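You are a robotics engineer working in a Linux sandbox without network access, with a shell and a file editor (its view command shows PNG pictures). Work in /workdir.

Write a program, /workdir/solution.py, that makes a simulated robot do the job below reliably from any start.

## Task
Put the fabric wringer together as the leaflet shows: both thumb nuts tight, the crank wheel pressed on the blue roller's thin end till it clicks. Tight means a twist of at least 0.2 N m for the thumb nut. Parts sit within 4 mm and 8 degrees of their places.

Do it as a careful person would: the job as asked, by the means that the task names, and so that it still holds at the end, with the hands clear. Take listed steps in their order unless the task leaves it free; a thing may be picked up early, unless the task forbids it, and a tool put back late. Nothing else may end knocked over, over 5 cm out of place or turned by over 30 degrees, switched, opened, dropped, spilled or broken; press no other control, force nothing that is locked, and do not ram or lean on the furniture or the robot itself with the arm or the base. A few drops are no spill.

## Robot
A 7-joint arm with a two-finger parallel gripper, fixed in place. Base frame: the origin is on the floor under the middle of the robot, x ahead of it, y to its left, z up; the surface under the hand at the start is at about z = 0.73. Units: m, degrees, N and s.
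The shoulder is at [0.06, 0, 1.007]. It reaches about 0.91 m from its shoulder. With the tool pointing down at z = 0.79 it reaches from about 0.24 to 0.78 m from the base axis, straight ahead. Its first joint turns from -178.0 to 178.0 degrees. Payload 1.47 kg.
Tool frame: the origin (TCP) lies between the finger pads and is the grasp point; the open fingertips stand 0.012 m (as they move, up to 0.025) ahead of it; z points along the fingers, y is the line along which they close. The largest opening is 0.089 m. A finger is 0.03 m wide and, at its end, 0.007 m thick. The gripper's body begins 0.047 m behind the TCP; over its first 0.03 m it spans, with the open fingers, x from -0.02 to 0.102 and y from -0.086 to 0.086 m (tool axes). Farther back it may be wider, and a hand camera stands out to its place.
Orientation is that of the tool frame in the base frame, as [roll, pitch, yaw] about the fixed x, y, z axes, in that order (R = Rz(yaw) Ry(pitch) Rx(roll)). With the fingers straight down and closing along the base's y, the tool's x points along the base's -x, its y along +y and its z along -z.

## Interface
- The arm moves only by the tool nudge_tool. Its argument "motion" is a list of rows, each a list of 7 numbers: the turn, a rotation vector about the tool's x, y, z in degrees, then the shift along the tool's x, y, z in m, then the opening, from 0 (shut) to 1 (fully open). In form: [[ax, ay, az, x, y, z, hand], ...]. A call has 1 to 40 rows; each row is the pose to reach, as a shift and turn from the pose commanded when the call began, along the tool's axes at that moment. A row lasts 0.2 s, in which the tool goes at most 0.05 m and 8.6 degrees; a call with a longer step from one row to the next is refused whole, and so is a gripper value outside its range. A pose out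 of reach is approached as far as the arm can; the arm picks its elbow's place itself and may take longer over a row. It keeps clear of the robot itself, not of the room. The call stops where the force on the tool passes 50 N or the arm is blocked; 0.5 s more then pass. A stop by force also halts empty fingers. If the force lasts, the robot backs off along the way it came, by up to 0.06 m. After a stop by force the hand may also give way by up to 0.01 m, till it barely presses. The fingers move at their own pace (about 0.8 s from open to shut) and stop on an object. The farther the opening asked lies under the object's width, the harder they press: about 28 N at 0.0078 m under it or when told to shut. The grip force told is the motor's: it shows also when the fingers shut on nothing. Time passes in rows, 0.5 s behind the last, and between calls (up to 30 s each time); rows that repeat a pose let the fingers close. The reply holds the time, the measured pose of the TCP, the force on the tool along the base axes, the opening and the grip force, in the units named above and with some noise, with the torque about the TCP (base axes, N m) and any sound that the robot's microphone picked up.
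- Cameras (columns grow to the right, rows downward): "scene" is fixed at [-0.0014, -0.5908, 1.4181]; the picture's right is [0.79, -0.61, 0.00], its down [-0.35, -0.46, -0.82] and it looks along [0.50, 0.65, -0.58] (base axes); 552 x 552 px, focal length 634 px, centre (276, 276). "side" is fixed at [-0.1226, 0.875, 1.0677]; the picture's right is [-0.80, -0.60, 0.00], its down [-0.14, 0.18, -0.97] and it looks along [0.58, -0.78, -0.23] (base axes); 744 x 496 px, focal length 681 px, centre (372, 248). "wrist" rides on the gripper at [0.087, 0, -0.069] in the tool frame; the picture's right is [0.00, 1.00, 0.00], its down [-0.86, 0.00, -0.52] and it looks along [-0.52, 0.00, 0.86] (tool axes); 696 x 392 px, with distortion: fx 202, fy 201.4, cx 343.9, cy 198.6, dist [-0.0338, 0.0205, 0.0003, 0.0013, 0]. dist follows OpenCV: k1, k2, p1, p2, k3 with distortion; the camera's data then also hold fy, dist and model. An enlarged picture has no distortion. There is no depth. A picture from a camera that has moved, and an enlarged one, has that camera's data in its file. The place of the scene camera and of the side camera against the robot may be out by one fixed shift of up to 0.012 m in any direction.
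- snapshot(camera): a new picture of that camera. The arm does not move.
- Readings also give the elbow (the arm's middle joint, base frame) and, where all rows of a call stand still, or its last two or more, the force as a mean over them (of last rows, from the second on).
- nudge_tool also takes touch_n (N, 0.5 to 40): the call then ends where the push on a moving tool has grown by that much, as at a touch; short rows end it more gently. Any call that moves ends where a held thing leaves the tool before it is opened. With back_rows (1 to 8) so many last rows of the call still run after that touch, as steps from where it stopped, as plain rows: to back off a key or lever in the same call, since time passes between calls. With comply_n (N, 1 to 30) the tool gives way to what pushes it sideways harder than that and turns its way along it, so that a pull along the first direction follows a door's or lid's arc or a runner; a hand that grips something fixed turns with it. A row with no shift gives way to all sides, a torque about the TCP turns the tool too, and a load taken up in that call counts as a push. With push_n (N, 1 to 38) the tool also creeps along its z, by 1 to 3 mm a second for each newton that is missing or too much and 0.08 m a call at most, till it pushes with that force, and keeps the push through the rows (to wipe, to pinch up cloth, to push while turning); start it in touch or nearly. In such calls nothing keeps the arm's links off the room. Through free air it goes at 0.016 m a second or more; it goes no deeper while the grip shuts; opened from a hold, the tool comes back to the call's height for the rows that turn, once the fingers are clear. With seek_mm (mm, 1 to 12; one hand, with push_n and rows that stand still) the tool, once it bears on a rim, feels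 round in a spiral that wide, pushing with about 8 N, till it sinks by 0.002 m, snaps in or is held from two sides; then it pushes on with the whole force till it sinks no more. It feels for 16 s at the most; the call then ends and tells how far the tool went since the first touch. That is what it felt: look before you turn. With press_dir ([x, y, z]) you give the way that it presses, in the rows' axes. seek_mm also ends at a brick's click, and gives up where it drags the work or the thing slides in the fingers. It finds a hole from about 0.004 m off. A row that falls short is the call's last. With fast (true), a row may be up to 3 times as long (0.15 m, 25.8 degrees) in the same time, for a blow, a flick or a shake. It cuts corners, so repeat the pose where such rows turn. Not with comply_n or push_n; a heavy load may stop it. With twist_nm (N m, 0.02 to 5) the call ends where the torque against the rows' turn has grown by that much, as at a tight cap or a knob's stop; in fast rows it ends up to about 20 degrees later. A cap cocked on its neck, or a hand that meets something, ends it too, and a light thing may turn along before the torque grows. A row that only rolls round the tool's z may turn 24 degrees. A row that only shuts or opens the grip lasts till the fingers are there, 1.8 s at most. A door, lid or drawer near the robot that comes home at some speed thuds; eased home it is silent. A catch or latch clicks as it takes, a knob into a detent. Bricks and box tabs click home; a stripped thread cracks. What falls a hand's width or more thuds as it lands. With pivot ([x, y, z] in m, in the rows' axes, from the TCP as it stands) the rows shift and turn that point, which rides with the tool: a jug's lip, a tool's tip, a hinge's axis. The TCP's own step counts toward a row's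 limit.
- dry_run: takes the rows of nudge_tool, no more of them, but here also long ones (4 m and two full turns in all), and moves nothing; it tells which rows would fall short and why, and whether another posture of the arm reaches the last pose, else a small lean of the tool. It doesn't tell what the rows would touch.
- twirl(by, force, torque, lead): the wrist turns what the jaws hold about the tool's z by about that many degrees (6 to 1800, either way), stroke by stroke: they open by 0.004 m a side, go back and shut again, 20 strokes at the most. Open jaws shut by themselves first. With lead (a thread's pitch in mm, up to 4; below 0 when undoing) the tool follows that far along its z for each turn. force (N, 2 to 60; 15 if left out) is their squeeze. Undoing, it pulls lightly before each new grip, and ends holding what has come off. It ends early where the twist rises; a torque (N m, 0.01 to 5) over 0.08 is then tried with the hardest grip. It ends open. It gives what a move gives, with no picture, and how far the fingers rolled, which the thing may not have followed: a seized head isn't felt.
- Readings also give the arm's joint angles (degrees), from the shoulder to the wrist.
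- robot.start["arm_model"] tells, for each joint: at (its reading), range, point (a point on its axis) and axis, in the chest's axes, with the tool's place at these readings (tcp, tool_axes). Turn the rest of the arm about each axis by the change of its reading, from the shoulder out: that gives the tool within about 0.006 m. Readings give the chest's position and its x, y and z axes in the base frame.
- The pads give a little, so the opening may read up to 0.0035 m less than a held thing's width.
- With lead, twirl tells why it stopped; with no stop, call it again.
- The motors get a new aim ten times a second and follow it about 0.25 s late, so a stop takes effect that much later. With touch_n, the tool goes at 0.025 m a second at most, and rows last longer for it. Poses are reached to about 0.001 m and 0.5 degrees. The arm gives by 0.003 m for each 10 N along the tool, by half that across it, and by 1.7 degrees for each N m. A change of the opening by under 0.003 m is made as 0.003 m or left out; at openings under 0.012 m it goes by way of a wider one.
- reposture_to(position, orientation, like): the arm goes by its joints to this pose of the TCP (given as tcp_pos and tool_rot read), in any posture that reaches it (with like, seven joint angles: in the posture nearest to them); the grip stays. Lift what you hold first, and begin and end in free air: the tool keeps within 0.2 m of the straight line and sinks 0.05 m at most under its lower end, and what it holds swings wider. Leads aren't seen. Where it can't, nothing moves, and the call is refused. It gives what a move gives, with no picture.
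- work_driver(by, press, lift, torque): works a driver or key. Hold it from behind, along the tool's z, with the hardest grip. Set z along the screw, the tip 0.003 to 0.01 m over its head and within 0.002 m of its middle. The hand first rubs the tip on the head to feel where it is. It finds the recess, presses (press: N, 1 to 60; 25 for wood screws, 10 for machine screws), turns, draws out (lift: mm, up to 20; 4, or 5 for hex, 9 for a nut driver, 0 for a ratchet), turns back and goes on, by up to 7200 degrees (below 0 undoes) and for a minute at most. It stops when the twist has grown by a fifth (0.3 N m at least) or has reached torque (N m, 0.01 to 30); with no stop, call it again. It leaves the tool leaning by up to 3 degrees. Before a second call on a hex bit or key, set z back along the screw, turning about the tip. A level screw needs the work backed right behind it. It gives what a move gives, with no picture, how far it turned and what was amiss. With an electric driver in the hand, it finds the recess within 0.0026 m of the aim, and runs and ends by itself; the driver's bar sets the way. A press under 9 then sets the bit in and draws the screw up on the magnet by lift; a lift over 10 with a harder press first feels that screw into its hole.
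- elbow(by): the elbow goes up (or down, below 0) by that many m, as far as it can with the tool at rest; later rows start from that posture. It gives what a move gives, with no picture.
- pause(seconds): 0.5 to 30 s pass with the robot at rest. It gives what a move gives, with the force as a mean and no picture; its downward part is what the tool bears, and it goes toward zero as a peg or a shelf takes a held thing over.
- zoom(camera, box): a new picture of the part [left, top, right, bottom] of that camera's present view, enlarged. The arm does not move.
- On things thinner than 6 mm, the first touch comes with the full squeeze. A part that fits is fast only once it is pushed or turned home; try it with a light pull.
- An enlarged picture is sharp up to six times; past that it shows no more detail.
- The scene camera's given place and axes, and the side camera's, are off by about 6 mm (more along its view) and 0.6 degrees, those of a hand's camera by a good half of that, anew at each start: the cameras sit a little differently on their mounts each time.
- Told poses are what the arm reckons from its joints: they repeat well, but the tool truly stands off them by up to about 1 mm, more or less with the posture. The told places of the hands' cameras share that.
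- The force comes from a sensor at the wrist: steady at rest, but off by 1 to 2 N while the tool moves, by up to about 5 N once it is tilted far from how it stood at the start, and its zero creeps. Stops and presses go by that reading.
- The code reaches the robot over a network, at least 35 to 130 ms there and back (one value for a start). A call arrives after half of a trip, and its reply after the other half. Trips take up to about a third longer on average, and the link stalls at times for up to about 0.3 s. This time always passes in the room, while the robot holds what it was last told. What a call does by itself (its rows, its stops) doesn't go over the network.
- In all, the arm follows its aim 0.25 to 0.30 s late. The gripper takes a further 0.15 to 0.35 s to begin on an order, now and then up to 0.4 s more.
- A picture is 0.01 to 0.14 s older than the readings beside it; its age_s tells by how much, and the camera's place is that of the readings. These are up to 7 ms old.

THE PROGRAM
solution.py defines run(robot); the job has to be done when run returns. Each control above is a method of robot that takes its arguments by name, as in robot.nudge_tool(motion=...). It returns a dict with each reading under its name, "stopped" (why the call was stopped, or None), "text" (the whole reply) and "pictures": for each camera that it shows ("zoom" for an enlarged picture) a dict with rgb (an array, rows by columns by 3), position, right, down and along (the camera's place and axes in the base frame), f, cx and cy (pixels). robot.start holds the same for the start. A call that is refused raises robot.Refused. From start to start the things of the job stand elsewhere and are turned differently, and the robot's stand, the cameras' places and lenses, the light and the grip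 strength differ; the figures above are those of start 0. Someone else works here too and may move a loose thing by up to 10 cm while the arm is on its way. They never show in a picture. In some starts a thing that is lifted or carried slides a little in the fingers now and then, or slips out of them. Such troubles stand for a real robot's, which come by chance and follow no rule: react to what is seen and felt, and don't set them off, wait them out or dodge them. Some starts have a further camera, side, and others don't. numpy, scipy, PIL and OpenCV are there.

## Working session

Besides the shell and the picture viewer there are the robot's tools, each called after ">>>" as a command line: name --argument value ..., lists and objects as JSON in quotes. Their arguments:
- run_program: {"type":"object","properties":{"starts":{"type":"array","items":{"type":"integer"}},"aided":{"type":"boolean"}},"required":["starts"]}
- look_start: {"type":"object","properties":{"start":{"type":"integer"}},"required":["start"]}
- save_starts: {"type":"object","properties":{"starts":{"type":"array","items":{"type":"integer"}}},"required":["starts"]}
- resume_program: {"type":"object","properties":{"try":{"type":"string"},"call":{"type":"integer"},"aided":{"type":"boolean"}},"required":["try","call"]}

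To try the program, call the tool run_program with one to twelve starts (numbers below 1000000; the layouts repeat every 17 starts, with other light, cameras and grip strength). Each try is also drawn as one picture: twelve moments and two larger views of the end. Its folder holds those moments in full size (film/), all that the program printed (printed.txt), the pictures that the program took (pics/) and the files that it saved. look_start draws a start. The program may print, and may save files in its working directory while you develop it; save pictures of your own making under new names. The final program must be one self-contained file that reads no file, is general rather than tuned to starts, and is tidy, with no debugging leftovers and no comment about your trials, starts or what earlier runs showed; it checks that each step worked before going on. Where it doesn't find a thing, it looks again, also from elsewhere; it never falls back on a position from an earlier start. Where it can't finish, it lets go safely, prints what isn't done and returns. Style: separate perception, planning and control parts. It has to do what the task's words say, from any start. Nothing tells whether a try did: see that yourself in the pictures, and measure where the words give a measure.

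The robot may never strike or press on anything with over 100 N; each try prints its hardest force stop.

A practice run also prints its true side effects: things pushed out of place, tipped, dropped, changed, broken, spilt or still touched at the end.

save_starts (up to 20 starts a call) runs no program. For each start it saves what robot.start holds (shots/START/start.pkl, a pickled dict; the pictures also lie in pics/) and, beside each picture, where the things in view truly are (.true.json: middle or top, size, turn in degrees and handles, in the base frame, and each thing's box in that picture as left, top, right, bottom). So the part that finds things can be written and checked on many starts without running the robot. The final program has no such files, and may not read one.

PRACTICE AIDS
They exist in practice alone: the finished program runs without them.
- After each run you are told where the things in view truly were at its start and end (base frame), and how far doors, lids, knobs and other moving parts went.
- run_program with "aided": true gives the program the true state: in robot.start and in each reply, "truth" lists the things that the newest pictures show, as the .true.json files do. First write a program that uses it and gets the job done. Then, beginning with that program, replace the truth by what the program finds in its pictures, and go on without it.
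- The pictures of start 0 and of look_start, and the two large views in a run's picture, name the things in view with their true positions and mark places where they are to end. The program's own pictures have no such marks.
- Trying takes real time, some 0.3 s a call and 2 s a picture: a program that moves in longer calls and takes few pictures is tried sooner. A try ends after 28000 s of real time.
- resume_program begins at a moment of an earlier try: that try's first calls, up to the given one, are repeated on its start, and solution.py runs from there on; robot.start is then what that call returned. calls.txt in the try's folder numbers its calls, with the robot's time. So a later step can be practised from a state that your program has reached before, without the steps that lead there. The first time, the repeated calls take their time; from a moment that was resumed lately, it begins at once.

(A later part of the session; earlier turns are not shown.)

```bash
cd /workdir && cat src/40_kin* src/42_plan*
```

```text
# ======================================================================================
# Planning
# ======================================================================================

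class Kinematics:
    """The arm's joints: where they put the tool, and which angles reach a pose."""

    USUAL = np.array([0.0, 0.0, 0.0, 125.0, 0.0, 55.0, 0.0])
    STRAIN = np.array([0.0, 0.3, 1.0, 0.0, 0.25, 0.0, 0.1])
    NEAREST = 0.2
    MARGIN = np.array([10.0, 10.0, 10.0, 3.0, 12.0, 10.0, 8.0])

    def __init__(self, start):
        model = start["arm_model"]
        chest = pose(start["chest position"], np.array(start["chest axes"]).T)
        self.at = np.array(model["at"])
        self.limits = np.array(model["range"]).T + np.outer([1, -1], self.MARGIN)
        self.points = apply(chest, model["point"])
        self.axes = np.array([unit(a) for a in model["axis"]]) @ chest[:3, :3].T
        self.tool = chest @ pose(model["tcp"], squared(np.array(model["tool_axes"]).T))
        self.shoulder = self.points[1]
        self.cross = np.array([np.cross(np.eye(3), a) for a in self.axes])

    def forward(self, joints):
        """Tool poses, joint points and joint axes for rows of joint angles."""
        angles = np.radians(np.atleast_2d(joints) - self.at)[..., None, None]
        steps = np.tile(np.eye(4), (len(angles), 7, 1, 1))
        steps[..., :3, :3] += (np.sin(angles) * self.cross
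                               + (1 - np.cos(angles)) * (self.cross @ self.cross))
        steps[..., :3, 3] = self.points - np.einsum("njab,jb->nja", steps[..., :3, :3], self.points)
        for j in range(1, 7):
            steps[:, j] = steps[:, j - 1] @ steps[:, j]
        points = np.einsum("njab,jb->nja", steps[..., :3, :3], self.points) + steps[..., :3, 3]
        axes = np.einsum("njab,jb->nja", steps[..., :3, :3], self.axes)
        return steps[:, 6] @ self.tool, points, axes

    def solve(self, targets, seeds, rounds=30, relax=0.0):
        """Joint angles for each target from its seed, and whether they reach it."""
        joints = np.array(seeds, float)
        for left in range(rounds, -1, -1):
            tools, points, axes = self.forward(joints)
            turns = targets[:, :3, :3] @ tools[:, :3, :3].transpose(0, 2, 1)
            error = np.c_[(targets - tools)[:, :3, 3], 0.3 * Rotation.from_matrix(turns).as_rotvec()]
            if left == 0:
                return joints, np.linalg.norm(error, axis=1) < 1.0 * MM
            columns = np.concatenate([np.cross(axes, tools[:, None, :3, 3] - points), 0.3 * axes], 2)
            drift = np.radians(self.USUAL - joints) * self.STRAIN * (relax if left > 8 else 0)
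            error -= np.einsum("nja,nj->na", columns, drift)
            gram = columns.transpose(0, 2, 1) @ columns + 2e-4 * np.eye(6)
            step = np.degrees(drift + (columns @ np.linalg.solve(gram, error[..., None]))[..., 0])
            step /= np.maximum(1, np.abs(step).max(axis=1, keepdims=True) / 25)
            joints = np.clip(joints + step, *self.limits)

    def strain(self, joints):
        """How awkward a posture is: far from the usual one, near a limit or near a dead point."""
        room = np.minimum(joints - self.limits[0], self.limits[1] - joints)
        cramped = (np.maximum(0, 1 - room[..., [4, 6]] / 25) ** 2).sum(axis=-1)
        cramped += np.maximum(0, 1 - room[..., 3] / 12) ** 2 / 2
        dead = np.maximum(0, 1 - joints[..., 5] / 22) ** 2
        return ((self.STRAIN * np.radians(joints - self.USUAL) ** 2).sum(axis=-1)
                + cramped + np.minimum(dead, 1.5))

    def postures(self, targets):
        """The least awkward posture for each target and its strain, infinite if out of reach."""
        targets = np.asarray(targets)
        variants = [(0, 0, 55), (0, 70, 55), (0, -70, 55), (0, 0, -25), (35, 0, 55), (-35, 0, 55)]
        seeds = np.tile(self.USUAL, (len(targets), len(variants), 1))
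        seeds[:, :, [2, 4, 5]] = variants
        for target, rows in zip(targets, seeds):
            azimuth = heading(target[:3, 3] - 0.2 * target[:3, 2] - self.shoulder)
            rows[:, 0] = azimuth - rows[:, 2]
        tools = self.forward(seeds.reshape(-1, 7))[0]
        many = np.repeat(targets, len(variants), axis=0)
        between = tools[:, :3, :3].transpose(0, 2, 1) @ many[:, :3, :3]
        roll = np.arctan2(between[:, 1, 0] - between[:, 0, 1], between[:, 0, 0] + between[:, 1, 1])
        seeds = seeds.reshape(-1, 7)
        seeds[:, 6] = np.degrees(roll)
        joints, reached = self.solve(many, seeds, relax=0.3)
        wrists = self.forward(joints)[1][:, 4] - self.shoulder
        reached &= (np.hypot(wrists[:, 0], wrists[:, 1]) > self.NEAREST) | (wrists[:, 2] > -0.005)
        strains = np.where(reached, self.strain(joints), np.inf).reshape(len(targets), -1)
        best = strains.argmin(axis=1) + np.arange(len(targets)) * len(variants)
        return joints[best], strains.min(axis=1)


class Bench:
    """What is known to be on the table."""

    def __init__(self, height):
        self.height, self.frame, self.outward, self.limit = height, None, X, np.inf
        self.fitted, self.loose, self.cradles, self.spots = [], [], [], []

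    def place_frame(self, frame, height):
        self.height = height
        self.frame = self.on_mat(frame)
        self.outward = unit(frame[:3, 3] * (1, 1, 0))

    def wanted(self, kind):
        """How many parts of a kind are still to be fitted."""
        return sum(s.kind is kind for s in LEAFLET) - sum(k is kind for k, _ in self.fitted)

    def lacks(self, kind):
        return sum(i.kind is kind and i.merit > 0.52 for i in self.loose) < self.wanted(kind)

    def take_in(self, found):
        """Keeps the likeliest of the known and the newly seen parts, as many as are wanted."""
        items = [i for i in sifted(self.loose + found) if i.middle @ self.outward < self.limit]
        self.loose = [item for n, item in enumerate(items)
                      if sum(i.kind is item.kind for i in items[:n]) < self.wanted(item.kind)]

    def note_layout(self):
        """Learns from the parts as laid out which way the mat runs and where it surely is."""
        long_parts = [i for i in self.loose if i.kind.patch is not None]
        points = np.array([self.frame[:3, 3], *(i.middle for i in long_parts)])[:, :2]
        if len(points) > 3:
            across = np.append(np.linalg.eigh(np.cov(points.T))[1][:, 0], 0)
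            self.outward = across * np.sign(across @ self.outward)
            self.limit = (points @ self.outward[:2]).max() + 0.07
            self.take_in([])
        for item in long_parts:
            if item.kind.cradle:
                where = pose(item.middle, turn(Z, heading(item.pose[:3, 2])))
                self.cradles.append((item.kind.cradle, self.on_mat(where)))
        places = np.array([self.frame[:3, 3], *(i.middle for i in self.loose)])
        places += 0.2 * (places.mean(axis=0) - places)
        self.spots = [self.on_mat(pose(a + s * (b - a))) for s in (0, 0.25, 0.5)
                      for a, b in itertools.permutations(places, 2)]

    def on_mat(self, where):
        return shifted(where, (self.height - where[2, 3]) * Z)

    def wringer(self):
        if self.frame is None:
            return []
        return [(FRAME.solid, self.frame), *((k.room, self.frame @ at) for k, at in self.fitted)]

    def bodies(self, without=None):
        return [*self.wringer(), *self.cradles,
                *((i.kind.room, i.pose) for i in self.loose if i is not without)]

    def floor(self, points, item=None):
        """Height of the surface under each point.  Beside the mat it's known only at an item."""
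        heights = np.full(len(points), self.height)
        if item is not None:
            outline = apply(item.pose, item.kind.skin)
            lowest = outline[:, 2].min()
            if lowest < self.height - 4 * MM:
                brink = (outline[outline[:, 2] < lowest + 1.5 * MM] @ self.outward).max()
                heights[points @ self.outward < brink - MM] = lowest
        return heights

    def gap(self, points, without=None, enough=0.03):
        """How far the points stay from all things on the table, up to a distance that is enough."""
        low, high = points.min(axis=0) - enough, points.max(axis=0) + enough
        for solid, where in self.bodies(without):
            corners = apply(where, solid.corners)
            if (corners.max(axis=0) > low).all() and (corners.min(axis=0) < high).all():
                local = apply(inverse(where), points)
                near = ((local > solid.bounds[0] - enough) & (local < solid.bounds[1] + enough)).all(1)
                if near.any():
                    enough = min(enough, solid.distance(local[near]).min())
                    if enough <= 0:
                        break
        return enough

    def free_spots(self, item, count):
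        """Roomy places on the mat, not far from an item."""
        def merit(spot):
            room = self.gap(spot[None, :3, 3] + 0.02 * Z, item, 0.07)
            from_frame = FRAME.solid.distance(apply(inverse(self.frame), [spot[:3, 3]]))[0]
            return (room + 0.3 * min(from_frame, 0.14) - 0.1 * abs(np.hypot(*spot[:2, 3]) - 0.47)
                    - 0.05 * np.linalg.norm(spot[:3, 3] - item.middle))

        chosen = []
        for spot in sorted(self.spots, key=merit, reverse=True):
            if len(chosen) < count and all(gap_between(spot, s)[0] > 0.05 for s in chosen):
                chosen.append(spot)
        return chosen


class Grip:
    """A way to hold a part, as the tool's pose in the part's frame.

    The fingers close along `closing` and point along `down`, leaning by `tilt` degrees about the
    closing line.  The point `centre` of the part lies `depth` behind their tips and `side` toward
    the hand camera.  Lengths in millimetres.
    """

    def __init__(self, width, centre, closing, down, depth, side=0, tilt=0, cost=0.0):
        along = turn(closing, tilt) @ down
        axes = np.array([np.cross(closing, along), closing, along]).T
        self.pose = pose(np.array(centre) * MM - axes @ (side * MM, 0, fingertip(width) - depth * MM), axes)
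        self.width, self.cost = width, cost


def fitting_grips(kind):
    """The grips with which a part can go into the wringer."""
    def both_ways(centre, closing, down, choices):
        return [Grip(kind.across, centre, e * closing, down, *choice) for e in ENDS for choice in choices]

    if kind is PAN:
        return both_ways((0, 0, 16), Y, -Z, [(10.5, 18)])
    if kind is BAR:
        return both_ways((0, 0, 12), Y, -Z, [(10, 0)])
    if kind in (BLUE_ROLLER, WHITE_ROLLER):
        return both_ways((0, 0, 0), Y, X, [(9, 18), (5, 18, 0, 0.3)])
    if kind is ROD:
        return both_ways((0, 0, 0), Y, X, [(7, 0), (4, 0, 0, 0.3)])
    if kind is SPRING:
        return both_ways((0, 0, 20), X, -Z, [(5, side, 0, abs(side) / 20) for side in (0, -8, 8)])
    if kind is NUT:
        return both_ways((0, 0, 15), Y, -Z, [(12, 0)])[:1]
    if kind is WHEEL:
        return both_ways((0, 0, 25), Y, -Z, [(11.6, 0, tilt, abs(abs(tilt) - 45) / 50)
                                             for tilt in (-55, -45, -35, 35, 45)])[:5]
    depth = 6.5 if kind is BEARING else 4
    return both_ways((0, 0, 9), X, -Z, [(depth, side, 0, abs(side) / 20) for side in (0, -7, 7)]
                     + [(3, 0, tilt, 1.0) for tilt in (-15, 15)])


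def shifting_grips(item, rest):
    """The best grips on a small part that keep the fingers off the table now and in a new rest."""
    kind, (down, later) = item.kind, (p[:3, :3].T @ -Z for p in (item.pose, rest))
    if not kind.round:
        jaws = [(kind.across, X), (0.030, Y)]
    else:
        tipped = [unit(np.cross(Z, d)) for d in (down, later) if abs(d[2]) < 0.97]
        jaws = [(kind.across, c) for c in tipped[:1] or [turn(Z, a) @ X for a in range(0, 180, 30)]]
    skin = kind.solid.skin(MM) / MM
    offsets = np.array(list(itertools.product(range(-20, 21), np.arange(-8, 12.1, 0.5))))
    grips = []
    for (width, axis), e, tilt in itertools.product(jaws, ENDS, TILTS):
        closing = e * axis
        if max(abs(closing @ down), abs(closing @ later)) > 0.2:
            continue
        contact = skin[skin @ closing > (skin @ closing).max() - 0.1]
        contact = contact[::1 + len(contact) // 80]
        centre = contact.mean(axis=0) - closing * (contact @ closing).mean()
        level = unit(down - closing * (closing @ down))
        along = turn(closing, tilt) @ level
        plane = np.array([np.cross(along, closing), along])
        free = np.all([(centre + offsets @ plane) @ d + 15 * abs(plane[0] @ d) < (skin @ d).max() - 1.5
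                       for d in (down, later)], axis=0)
        within = ((contact - centre) @ plane.T)[None] - offsets[:, None]
        bite = np.minimum(15 - np.abs(within[..., 0]), -within[..., 1]).clip(0, 3).mean(axis=1) / 3
        costs = np.where(free & (bite > 0.08), 0.3 / (bite + 0.01) + np.abs(offsets[:, 0]) / 30, np.inf)
        for index in {np.where(zone, costs, np.inf).argmin()
                      for zone in (True, offsets[:, 0] > 7, offsets[:, 0] < -7)}:
            if np.isfinite(costs[index]):
                side, depth = offsets[index]
                grips.append(Grip(width, centre, closing, level, depth, side, tilt,
                                  costs[index] + (tilt / 60) ** 2 / 2))
    return grips


def placings(kind, rest, spots):
    """Poses of a small part that stands in a given way on the spots, turned every way."""
    rest = shifted(rest, -apply(rest, kind.solid.middle) * (1, 1, 0)
                   - Z * apply(rest, kind.skin)[:, 2].min())
    return [spot @ spin(Z, yaw) @ rest for spot in spots for yaw in range(0, 360, 30)]


class Plan:
    """How a part gets from where it lies to a goal: pick and put are poses of the tool."""

    def __init__(self, cost, grip, pick, opening, goal, drop):
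        self.cost, self.grip, self.pick, self.opening = cost, grip, pick, opening
        self.goal, self.drop = goal, drop


class Planner:
    """Chooses grips, postures and paths that keep the hand clear of everything."""

    MARGIN = 0.018

    def __init__(self, kinematics, bench):
        self.kinematics, self.bench = kinematics, bench

    def efforts(self, tools, lift=0.06):
        """The strain of each tool pose, infinite unless the arm can also rise from it."""
        tools = np.array(tools).reshape(-1, 4, 4)
        efforts = np.full(len(tools), np.inf)
        sane = tools[:, 2, 2] < -0.25
        if sane.any():
            both = np.concatenate([tools[sane], [shifted(t, lift * Z) for t in tools[sane]]])
            efforts[sane] = self.kinematics.postures(both)[1].reshape(2, -1).max(axis=0)
        return efforts

    def off_floor(self, tool, width, item=None):
        points = apply(tool, hand_skin(width))
        height = points[:, 2] - self.bench.floor(points, item)
        return height.min() > 1.2 * MM and height[hand_skin(width)[:, 2] < -0.04].min() > 5 * MM

    def crowding(self, tool, opening, without, least):
        """A cost for how near the hand comes to other things, at a pose and just above it."""
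        points = apply(tool, hand_skin(opening))
        gap = min(self.bench.gap(points + rise * Z, without, 0.012) for rise in (0, 0.02, 0.05, 0.1))
        return np.inf if gap < least else (1 - gap / 0.012) ** 2

    def best_pick(self, item, grips, likenesses, without):
        """Cost, tool pose and opening of the easiest way to take an item with one of the grips."""
        picks = [(item.pose @ like @ g.pose, g.width) for like in likenesses for g in grips]
        picks = [(tool, width) for tool, width in picks
                 if tool[2, 2] < -0.45 and self.off_floor(tool, width, item)]
        efforts = self.efforts([tool for tool, _ in picks])
        if item.kind.patch is not None:
            efforts += [8 * (1 + tool[2, 2]) for tool, _ in picks]
        best = (np.inf, None, None)
        for index in np.argsort(efforts):
            tool, width = picks[index]
            for spare, narrowness in ((0.016, 0), (0.007, 0.4)):
                cost = efforts[index] + narrowness
                if cost < best[0]:
                    cost += self.crowding(tool, width + spare, without, 2 * MM)
                    best = min(best, (cost, tool, width + spare), key=lambda option: option[0])
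        return best

    def best_put(self, item, kind, grip, goals, drops):
        """Cost, goal and height of release of the easiest way to bring a gripped item there."""
        opening = grip.width + RELEASE
        options = []
        for goal in goals:
            for drop in drops:
                tool = shifted(goal @ grip.pose, drop * Z)
                if tool[2, 2] < -0.25 and self.off_floor(tool, grip.width):
                    crowding = self.crowding(tool, opening, item, 0.0 if kind is SPRING else 2 * MM)
                    if np.isfinite(crowding):
                        options.append((0.5 * crowding + (drop - drops[0]) / 0.02, goal, drop, tool))
                        break
        if not options:
            return np.inf, None, None
        costs = self.efforts([o[3] for o in options]) + [o[0] for o in options]
        return costs.min(), *options[costs.argmin()][1:3]

    def plan(self, item, grips, goals, drops=(0.0,), likenesses=(UPRIGHT,), patience=12):
        """The cheapest way to bring an item to one of the goals, or None."""
        best = None
        for grip in sorted(grips, key=lambda g: g.cost):
            if patience == 0:
                break
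            if not self.off_floor(shifted(goals[0] @ grip.pose, drops[-1] * Z), grip.width):
                continue
            taking, pick, opening = self.best_pick(item, [grip], likenesses, item)
            if np.isfinite(taking):
                putting, goal, drop = self.best_put(item, item.kind, grip, goals, drops)
                if np.isfinite(putting):
                    patience -= 1
                    if best is None or grip.cost + taking + putting < best.cost:
                        best = Plan(grip.cost + taking + putting, grip, pick, opening, goal, drop)
        return best

    def suits(self, item, plan):
        """Whether a plan's pick is still clear of the things around the item."""
        return np.isfinite(self.crowding(plan.pick, plan.opening, item, 1 * MM))

    def plan_fitting(self, item, step):
        """The way from where an item lies straight into the wringer, if there is one."""
        kind = item.kind
        likenesses = [like for like in kind.likenesses
                      if kind.patch is not None or (item.pose @ like)[2, 2] > 0.95]
        return self.plan(item, fitting_grips(kind), [self.bench.frame @ s for s in step.seats],
                         step.drops, likenesses)

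    def plan_shifting(self, item):
        """The way to a roomy spot: upright if possible, else lying so that it can be stood up."""
        kind, spots = item.kind, self.bench.free_spots(item, 4)
        uprights = (UPRIGHT, END_FOR_END) if kind in (SPRING, BEARING) else (UPRIGHT,)
        for rest in uprights:
            plan = self.plan(item, shifting_grips(item, rest), placings(kind, rest, spots[:2]))
            if plan:
                return plan
        down = item.pose[:3, :3].T @ -Z
        side = unit(down * (1, 1, 0)) if abs(down[2]) < 0.9 else Y
        if not kind.round:
            side = Y * (np.sign(side[1]) or 1)
        lying = pose(rotation=aligning(side, -Z))
        grips = [grip for rest in uprights for grip in shifting_grips(Item(kind, lying), rest)
                 if (rest @ grip.pose)[2, 2] < -0.45]
        goals = placings(kind, lying, spots)
        costs = np.array([self.best_pick(Item(kind, goal), grips, [UPRIGHT], item)[0]
                          for goal in goals])
        goals = [goals[i] for i in np.argsort(costs)[:6] if np.isfinite(costs[i])]
        return self.plan(item, shifting_grips(item, lying), goals) if goals else None

    def cleared(self, tool, cloud):
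        """The pose, raised till a cloud of points that rides with the tool is clear of all."""
        while True:
            points = apply(tool, cloud)
            room = min(self.bench.gap(points, None, self.MARGIN),
                       points[:, 2].min() - self.bench.height)
            if room > self.MARGIN - 0.1 * MM:
                return tool
            tool = shifted(tool, max(self.MARGIN - room, 5 * MM) * Z)

    def within_reach(self, tool, cloud):
        """The nearest pose in free air that the arm reaches, found on the way to its shoulder."""
        outward = unit((tool[:3, 3] - self.kinematics.shoulder) * (1, 1, 0))
        away = (tool[:3, 3] - self.kinematics.shoulder) @ outward
        for change in np.arange(0, 0.3, 0.015) * np.sign(0.4 - away):
            free = self.cleared(shifted(tool, change * outward), cloud)
            if np.isfinite(self.efforts([free], 0.02)[0]):
                return free
        return None

    def path(self, start, joints, end, end_joints, cloud):
        """Waypoints that rise over whatever lies between two poses, and turn as the joints do."""
        turned = np.abs(end_joints - joints)[4:].max()
        count = math.ceil(max(1, gap_between(start, end)[0] / 0.025, turned / 12))
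        shares = np.linspace(0, 1, count + 1)
        guides = self.kinematics.forward(joints + np.outer(shares, end_joints - joints))[0]
        ends = np.array([start[:3, 3], end[:3, 3]]) - guides[[0, -1], :3, 3] * (1, 1, 0)
        poses = [pose(guide[:3, 3] * (1, 1, 0) + ends[0] + s * (ends[1] - ends[0]), guide[:3, :3])
                 for s, guide in zip(shares, guides)]
        poses[0], poses[-1] = start, end
        heights = np.array([self.cleared(p, cloud)[2, 3] for p in poses])
        heights = np.minimum(np.maximum.accumulate(heights),
                             np.maximum.accumulate(heights[::-1])[::-1])
        heights = ndimage.maximum_filter1d(heights, 3, mode="nearest")
        return [shifted(p, (h - p[2, 3]) * Z) for p, h in zip(poses, heights)] + [end]


def viewpoint(camera, point, yaw, distance, aside=15, lean=0):
    """The tool pose from which a point lies that far from the hand camera.

    aside: the angle from the fingers' direction to the point.  lean: how far the fingers point
    away from straight down, toward the camera's side.
    """
    rotation = downward(yaw) @ turn(Y, lean)
    return pose(point - rotation @ (camera.told[:3, 3] + distance * turn(Y, -aside) @ Z), rotation)


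class Step:
    """One line of the leaflet: a part and its place in the frame (millimetres).

    entry: how far from its place it first meets the frame.  turns: the ways round in which it
    may go there.  drops: how far above its place it may be let go, the best first.  way: the
    direction from which it comes.
    """

    def __init__(self, kind, place, entry, turns=(UPRIGHT,), drops=(0,), way=Z):
        self.kind, self.entry, self.drops, self.way = kind, entry * MM, np.array(drops) * MM, way
        self.seats = [pose(np.array(place) * MM) @ t for t in turns]


RELEASE = 6 * MM
TILTS = (0, -15, 15, -32, 32, -45, 45, -58, 58)
ANY_WAY = [spin(Z, yaw) for yaw in range(0, 360, 30)]
LEAFLET = [
    Step(PAN, (0, 0, 14), 4.6),
    *(Step(BEARING, (e * 105, 0, 27.3), 106.7, drops=range(50, 80, 2)) for e in ENDS),
    Step(BLUE_ROLLER, (0, 0, 52.3), 88.7, [LYING]),
    Step(WHITE_ROLLER, (0, 0, 88.3), 52.7, [LYING]),
    *(Step(BLOCK, (e * 105, 0, 95.3), 38.7, drops=(0, 2, 4, 8)) for e in ENDS),
    *(Step(SPRING, (e * 105, 0, 113.3), 20.7, drops=(6.2,)) for e in ENDS),
    Step(BAR, (0, 0, 134), 26),
    *(Step(NUT, (e * 105, e * 17.5, 146), 14, ANY_WAY) for e in ENDS),
    *(Step(ROD, (0, e * 45.5, 70.5), 11,
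           [pose(e * max(0, 20 - lean) / 4 * MM * Y) @ spin(X, -e * lean) @ LYING
            for lean in (40, 35, 30, 25, 20, 15, 12, 9, 6)], range(0, 50, 2)) for e in ENDS),
    Step(WHEEL, (120.5, 0, 52.3), 17, [LYING @ way for way in ANY_WAY], way=X),
]
```

```bash
cd /workdir && cat src/50_arm* src/52_move* src/60_scout*
```

```text
# ======================================================================================
# Control
# ======================================================================================

class Setback(Exception):
    """A step went wrong in a way that a fresh look and another try may mend."""


class Arm:
    """Moves the tool by poses in the base frame and keeps the latest readings."""

    def __init__(self, robot):
        self.robot, self.sounds = robot, []
        self._read(robot.start)
        self.aim = self.tool
        self.opening = self.width

    def _read(self, reply):
        rotation = Rotation.from_euler("xyz", reply["tool_rot"], degrees=True).as_matrix()
        self.tool = pose(reply["tcp_pos"], rotation)
        self.joints = np.array(reply["joint angles"])
        self.force = np.array(reply.get("mean force") or reply["ft_force"])
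        self.torque = np.array(reply["wrist_torque"])
        self.width = reply["grip_width"]
        self.text = reply["text"]
        self.sounds += [line for line in self.text.splitlines() if line.startswith("heard")]

    def _rows(self, poses):
        hand = min(1.0, self.opening / FULL_OPENING)
        steps = [inverse(self.aim) @ p for p in poses]
        return [[*rotation_vector(s[:3, :3]).tolist(), *s[:3, 3].tolist(), hand] for s in steps]

    def _track(self, expected):
        """Keeps the commanded pose in step with the measured one, past the arm's small scatter."""
        shift = self.tool[:3, 3] - expected[:3, 3]
        lean = rotation_vector(self.tool[:3, :3] @ expected[:3, :3].T)
        slack = 0.8 * MM + 0.3 * MM * np.linalg.norm(self.force)
        shift -= np.clip(shift, -slack, slack)
        lean -= np.clip(lean, -0.5, 0.5)
        self.aim = pose(expected[:3, 3] + shift, turn(lean, np.linalg.norm(lean)) @ expected[:3, :3])

    def follow(self, waypoints, stride=0.04, swing=8.0, hold=0, **options):
        """Goes through the poses.  Returns None, or why it stopped: touch, lost or blocked."""
        poses = between([self.aim, *waypoints], stride, swing)[1:]
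        poses += poses[-1:] * hold
        while poses:
            count = 1
            while count < min(40, len(poses)) and gap_between(self.aim, poses[count])[1] < 165:
                count += 1
            batch, poses = poses[:count], poses[count:]
            reply = self.robot.nudge_tool(motion=self._rows(batch), **options)
            self._read(reply)
            why = reply["stopped"] or ""
            if "as much as was asked" in why:
                self._track(self._nearest_on([self.aim, *batch]))
                return "touch"
            if why or "out of reach" in self.text:
                self.aim = self.tool
                return "lost" if "left the tool" in why else "blocked"
            self._track(batch[-1])
        return None

    def _nearest_on(self, poses):
        fine = between(poses, 0.2 * MM, 0.3)
        places = np.array([p[:3, 3] + 0.03 * p[:3, 0] for p in fine])
        here = self.tool[:3, 3] + 0.03 * self.tool[:3, 0]
        return fine[np.linalg.norm(places - here, axis=1).argmin()]

    def move(self, *waypoints, **options):
        """A move through free air, which nothing ought to stop."""
        why = self.follow(waypoints, **options)
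        if why:
            raise Setback({"lost": "the part left the fingers", "touch": "the hand met something",
                           "blocked": "the arm stopped short"}[why])

    def feel(self, target, newtons, stride=0.005):
        """A slow move that ends at a touch.  Returns whether it touched."""
        why = self.follow([target], stride=stride, touch_n=newtons)
        if why == "lost":
            raise Setback("the part left the fingers")
        return why is not None

    def set_opening(self, opening):
        self.opening = max(0.0, opening)
        self.follow([self.aim])

    def reaches(self, waypoints):
        """Whether the arm, from its present posture, gets through the poses."""
        stride, swing = 0.05, 12.0
        while len(poses := between([self.aim, *waypoints], stride, swing)[1:]) > 40:
            stride, swing, waypoints = stride * 1.3, swing * 1.3, waypoints[::-2][::-1]
        return "every row is in reach" in self.robot.dry_run(motion=self._rows(poses))["text"]

    def reposture(self, target, joints):
        angles = Rotation.from_matrix(target[:3, :3]).as_euler("xyz", degrees=True)
        try:
            reply = self.robot.reposture_to(position=target[:3, 3].tolist(),
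                                            orientation=angles.tolist(), like=joints.tolist())
        except self.robot.Refused as refusal:
            raise Setback(f"the arm can't change its posture: {refusal}") from None
        self._read(reply)
        self._track(target)
        if reply["stopped"]:
            self.aim = self.tool
            raise Setback(reply["stopped"])

    def rest(self):
        """Stands still for a moment, for a steady reading of the force."""
        self._read(self.robot.pause(seconds=0.5))

    def twirl(self, degrees, lead, torque):
        """Screws on what is between the fingers.  Returns whether the torque was reached."""
        reply = self.robot.twirl(by=degrees, lead=lead, torque=torque)
        self._read(reply)
        self.aim, self.opening = self.tool, self.width
        return "rose to the torque" in (reply["stopped"] or "")


class Hand:
    """Takes the hand, and the part in it, through free air and up to things."""

    def __init__(self, arm, planner):
        self.arm, self.planner = arm, planner
        self.load = None

    def body(self):
        return hand_solid(round(self.arm.width, 4)), self.arm.tool

    def bodies(self):
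        """The hand and its load, as things that hide others."""
        loads = [(self.load.kind.room, self.arm.tool @ self.load.pose)] if self.load else []
        return [self.body(), *loads]

    def cloud(self):
        """Points on the hand and its load, in the tool frame."""
        points = hand_skin(round(max(self.arm.width, self.arm.opening), 3))
        if self.load:
            points = np.vstack([points, apply(self.load.pose, self.load.kind.skin)])
        return points

    def move(self, *waypoints, stride=0.04):
        self.arm.move(*waypoints, stride=min(stride, 0.03) if self.load else stride, hold=1)
        if self.load and self.arm.width < self.load.kind.across / 2:
            raise Setback("the part left the fingers")

    def free_pose(self, tool):
        """The nearest pose that is clear of all things and within reach."""
        free = self.planner.within_reach(tool, self.cloud())
        if free is None:
            raise Setback("a place is out of reach")
        return free

    def _path(self, end):
        joints, strain = self.planner.kinematics.postures([end])
        if not np.isfinite(strain[0]):
            raise Setback("a place is out of reach")
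        return self.planner.path(self.arm.aim, self.arm.joints, end, joints[0], self.cloud())

    def aloft(self, tool):
        """The same turn of the tool, high up where the arm can swing freely."""
        shoulder = self.planner.kinematics.shoulder
        outward = unit((tool[:3, 3] - shoulder) * (1, 1, 0))
        wrist = shoulder * (1, 1, 0) + 0.42 * outward + (self.planner.bench.height + 0.32) * Z
        return pose(wrist + 0.15 * tool[:3, 2] * (1, 1, 0), tool[:3, :3])

    def swing(self, end):
        """Goes by the arm's joints, from high up, to a pose that is high up too."""
        joints, strain = self.planner.kinematics.postures([end])
        if not np.isfinite(strain[0]):
            raise Setback("a place is out of reach")
        self.arm.reposture(end, joints[0])

    def travel(self, end):
        """Goes to a pose over everything between; changes the arm's posture if it has to."""
        path = self._path(end)
        if not self.arm.reaches(path):
            self.rise()
            self.arm.follow([shifted(self.aloft(self.arm.aim), -0.1 * Z), self.aloft(self.arm.aim)])
            self.swing(self.aloft(end))
            path = self._path(end)
        self.move(*path)

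    def rise(self):
        """Goes straight up till it is clear of all things."""
        self.arm.follow([self.planner.cleared(self.arm.aim, self.cloud())], stride=0.02)

    def let_go(self):
        """Opens the fingers a little and draws them back."""
        self.load = None
        self.arm.set_opening(self.arm.width + RELEASE + 0.5 * MM)
        self.arm.follow([self.arm.aim @ pose(-0.02 * Z)], stride=0.007)
        self.rise()

    def pick(self, item, plan):
        """From just above: lowers the fingers round a part, closes them and lifts it."""
        above = shifted(plan.pick, 0.03 * Z)
        self.move(shifted(above, max(0, self.arm.aim[2, 3] - above[2, 3]) * Z), above)
        self.arm.feel(plan.pick, 4)
        if self.arm.tool[2, 3] > plan.pick[2, 3] + 2.5 * MM:
            raise Setback("the fingers met something on the way down")
        self.arm.set_opening(0)
        if not -4 * MM < self.arm.width - plan.grip.width < 2 * MM:
            self.arm.set_opening(plan.opening)
            raise Setback("the fingers didn't close on the part")
        self.load = Item(item.kind, inverse(plan.grip.pose))
        self.planner.bench.loose.remove(item)
        self.move(shifted(self.arm.aim, 0.02 * Z), stride=0.007)


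# ======================================================================================
# The job
# ======================================================================================

TABLE_HEIGHT = 0.73


class Scout:
    """Takes the hand camera to where things can be seen, and keeps the bench up to date."""

    def __init__(self, hand, camera):
        self.hand, self.arm, self.camera = hand, hand.arm, camera
        self.planner, self.bench = hand.planner, hand.planner.bench
        self.shoulder = self.planner.kinematics.shoulder
        self.doubted = []

    def look(self, points):
        return self.camera.look(self.arm.tool, points)

    def look_around(self, centre, radius):
        return self.look(centre + radius * np.array([X, Y, -X, -Y]) @ self.arm.tool[:3, :3].T)

    def on_bench(self, azimuth, radius):
        """The point of the mat's plane at that azimuth and distance from the shoulder."""
        return self.shoulder * (1, 1, 0) + radius * turn(Z, azimuth) @ X + self.bench.height * Z

    def stand(self, point, yaw, distance, aside=15, lean=0):
        tool = viewpoint(self.camera, point, yaw, distance, aside, lean)
        self.hand.travel(self.hand.free_pose(tool))

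    def screens(self, without=None):
        """All that may hide a part from the hand camera."""
        return [*self.hand.bodies(), *self.bench.wringer(),
                *(item.body for item in self.bench.loose if item is not without)]

    # The frame

    def frame_near(self, centre, span):
        """The frame's pose, if it shows around a point from where the hand stands."""
        centre = centre * (1, 1, 0) + self.bench.height * Z
        view = self.look_around(centre + 0.05 * Z, span / 2)
        found = find(view, [FRAME], centre, span + 0.1, self.hand.bodies())
        return found[0].pose if found else None

    def find_frame(self):
        """Looks over the table from high up till it has seen the frame."""
        first = heading(self.arm.tool[:3, 3] - self.shoulder)
        for azimuth in np.clip(first + np.array([0, 45, -45, 90, -90]), -130, 130):
            centre = self.on_bench(azimuth, 0.45)
            self.hand.swing(viewpoint(self.camera, centre, azimuth, 0.46, 20, 15))
            view = self.look_around(centre, 1.0)
            for spot in colour_spots(view, FRAME, view.colours["green"], centre, 1.4)[:2]:
                self.stand(spot, heading(spot - self.shoulder), 0.37, 20, 15)
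                frame = self.frame_near(spot, 0.4)
                if frame is not None:
                    return frame
        raise Setback("the frame is nowhere to be seen")

    def calibrate(self, frame):
        """Looks at the frame from three sides, to learn the camera's mount and the frame's pose."""
        across = heading(frame[:3, 1] * np.sign(frame[:3, 1] @ (frame[:3, 3] - self.shoulder)))
        looks = []
        for yaw in (across + 75, across, across - 75):
            self.stand(frame[:3, 3], yaw, 0.34, 12)
            view = self.look(Item(FRAME, frame).surroundings(0.02))
            looks.append((view, self.hand.body()))
        frame = self.camera.calibrate(looks, frame)
        if frame is None:
            raise Setback("the frame doesn't show as expected")
        self.bench.place_frame(frame, frame[2, 3])

    def touch_base(self):
        """Feels for the frame's base plate, which tells the height that the pictures leave open."""
        frame = self.bench.frame
        across = heading(frame[:3, 1] * np.sign(frame[:3, 1] @ (frame[:3, 3] - self.shoulder)))
        touch = pose(apply(frame, (BASE_PLATE[5] * MM + fingertip(0.02)) * Z), downward(across))
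        self.arm.opening = 0.02
        self.hand.travel(shifted(touch, 0.18 * Z))
        self.hand.move(shifted(touch, 0.025 * Z))
        if not self.arm.feel(shifted(touch, -0.02 * Z), 3, 0.003):
            raise Setback("the frame isn't where it was seen")
        error = self.arm.tool[2, 3] - touch[2, 3]
        self.hand.move(shifted(touch, 0.18 * Z))
        self.camera.lower(-error)
        self.bench.place_frame(frame, frame[2, 3] + error)

    def track_frame(self, view):
        """Measures the frame's pose anew.  Returns whether it is still about where it was."""
        screens = [*self.hand.bodies(), *self.bench.wringer()[1:]]
        seen = Item(FRAME, self.bench.on_mat(self.bench.frame))
        for reach in (4 * MM, 2 * MM):
            seen = refine(seen, [view], (4, 4, 1, 0, 0, 1.5), reach, [screens])
        if seen.merit > 0.5:
            self.bench.frame = seen.pose
        return seen.merit > 0.5

    def refind_frame(self):
        """Looks for a frame that has been moved, from one side after another."""
        centre = self.bench.frame[:3, 3]
        for yaw in heading(centre - self.shoulder) + np.array([0, 60, -60]):
            self.stand(centre, yaw, 0.38, 15, 10)
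            frame = self.frame_near(centre, 0.5)
            if frame is not None:
                self.bench.frame = frame
                if self.track_frame(self.look(Item(FRAME, frame).surroundings(0.01))):
                    return
        raise Setback("the frame is nowhere to be seen")

    # The loose parts

    def note(self, view, kinds, centre, span):
        """Adds the parts that a view shows to those that are known."""
        for group in ([k for k in kinds if k in LONG_KINDS], [k for k in kinds if k is WHEEL],
                      [k for k in kinds if k in SMALL_KINDS and k is not WHEEL]):
            known = [*self.hand.bodies(), *self.bench.wringer(),
                     *(i.body for i in self.bench.loose
                       if i.merit > 0.55 and i.kind.solid.radius > 0.035 and i.kind not in group)]
            found = find(view, group, centre, span, known) if group else []
            for item in found:
                if any(item.kind is d.kind and item.clashes(d) for d in self.doubted):
                    item.merit = min(item.merit, 0.41)
            self.bench.take_in(found)

    def survey(self, kinds, least=0, first=None):
        """Looks down from one station after another till enough parts of these kinds are known."""
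        frame = self.bench.frame[:3, 3] - self.shoulder
        azimuth, radius = heading(frame), np.hypot(*frame[:2])
        stations = [self.on_bench(azimuth + math.degrees(aside / radius), radius + out)
                    for out, aside in SURVEY]
        for count, centre in enumerate(stations if first is None else [first, *stations]):
            if count >= least and not any(self.bench.lacks(kind) for kind in kinds):
                return
            self.stand(centre, heading(centre - self.shoulder), 0.42, 15, 15)
            self.note(self.look_around(centre, 0.2), kinds, centre, 0.8)

    def confirm(self, item):
        """Measures a loose part from close by; forgets it if it isn't there."""
        kind, centre = item.kind, self.bench.on_mat(pose(item.middle))[:3, 3]
        view, screens = self.look(item.surroundings(0.025)), self.screens(item)
        kinds = [k for k in SMALL_KINDS if k.colour == kind.colour] if kind in SMALL_KINDS else [kind]
        found = find(view, kinds, centre, 2 * kind.solid.radius + 0.06, screens, [item])
        found = [i for i in found if np.linalg.norm(i.middle - item.middle) < 0.03 and i.merit > 0.5]
        if not found or found[0].kind is not kind:
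            self.bench.loose.remove(item)
            self.doubted.append(item)
            self.bench.take_in(found[:1])
            raise Setback("it isn't where it was seen")
        seen = found[0]
        if kind in SMALL_KINDS:
            seen = settled(seen, view, self.bench.height, screens)
        item.pose, item.merit = seen.nearest_likeness(item.pose), max(seen.merit, 0.9)
        for other in self.bench.loose:
            if other is not item and view.shows(view.project(other.surroundings(0))).all():
                again = refine(other, [view], (2, 2, 0.5, 0, 0, 4), 3 * MM, [self.screens(other)])
                if again.merit > 0.6 and again.share > 0.7:
                    other.pose = again.pose

    # The parts in the wringer

    def vantages(self, item):
        """Tool poses from which much of a fitted part shows, the best first."""
        cloud, here, options = self.hand.cloud(), heading(self.arm.tool[:3, 0]), []
        middle = self.bench.frame[:3, 3] * (1, 1, 0) + item.middle * Z
        for turned, inward in itertools.product((0, 90, -90, 180), (0, 0.7)):
            point = item.middle + inward * (middle - item.middle)
            tool = self.planner.cleared(viewpoint(self.camera, point, here + turned, 0.22), cloud)
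            share = Sighting.of(self.camera.at(tool), *item.body, screens=self.bench.wringer()).share
            options.append((abs(turned) / 300 - 2 * share, tool))
        costs = self.planner.efforts([o[1] for o in options], 0.02) / 4 + [o[0] for o in options]
        return [options[i][1] for i in np.argsort(costs) if np.isfinite(costs[i])]

    def sight_fitted(self, step, seat):
        """The part of a step as it shows at or near its seat, or None."""
        expected = Item(step.kind, self.bench.frame @ seat)
        for tool in self.vantages(expected)[:2]:
            self.hand.travel(tool)
            view = self.look(expected.surroundings(0.04))
            if not self.track_frame(view):
                continue
            screens = [*self.hand.bodies(), *self.bench.wringer()]
            way = self.bench.frame[:3, :3] @ step.way
            found = []
            for rise in np.arange(0, step.entry + 8 * MM, 4 * MM):
                guess = Item(step.kind, shifted(self.bench.frame @ seat, rise * way))
                seen = refine(guess, [view], (2, 2, 1.5, 3, 3, 3), 3 * MM, [screens])
                seen.merit = math.sqrt(seen.merit * coloured_share(view, seen, screens))
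                if seen.merit > 0.7 and not found:
                    return seen
                found.append(seen)
            best = max(found, key=lambda item: item.merit + 0.1 * (item is found[0]))
            if best.merit > 0.45:
                return best
        return None


SURVEY = [(-0.09, -0.28), (-0.09, 0), (-0.09, 0.28), (0.03, 0.15), (0.03, -0.15), (-0.22, -0.15),
          (-0.22, 0.15), (-0.05, 0.5), (-0.05, -0.5)]
```

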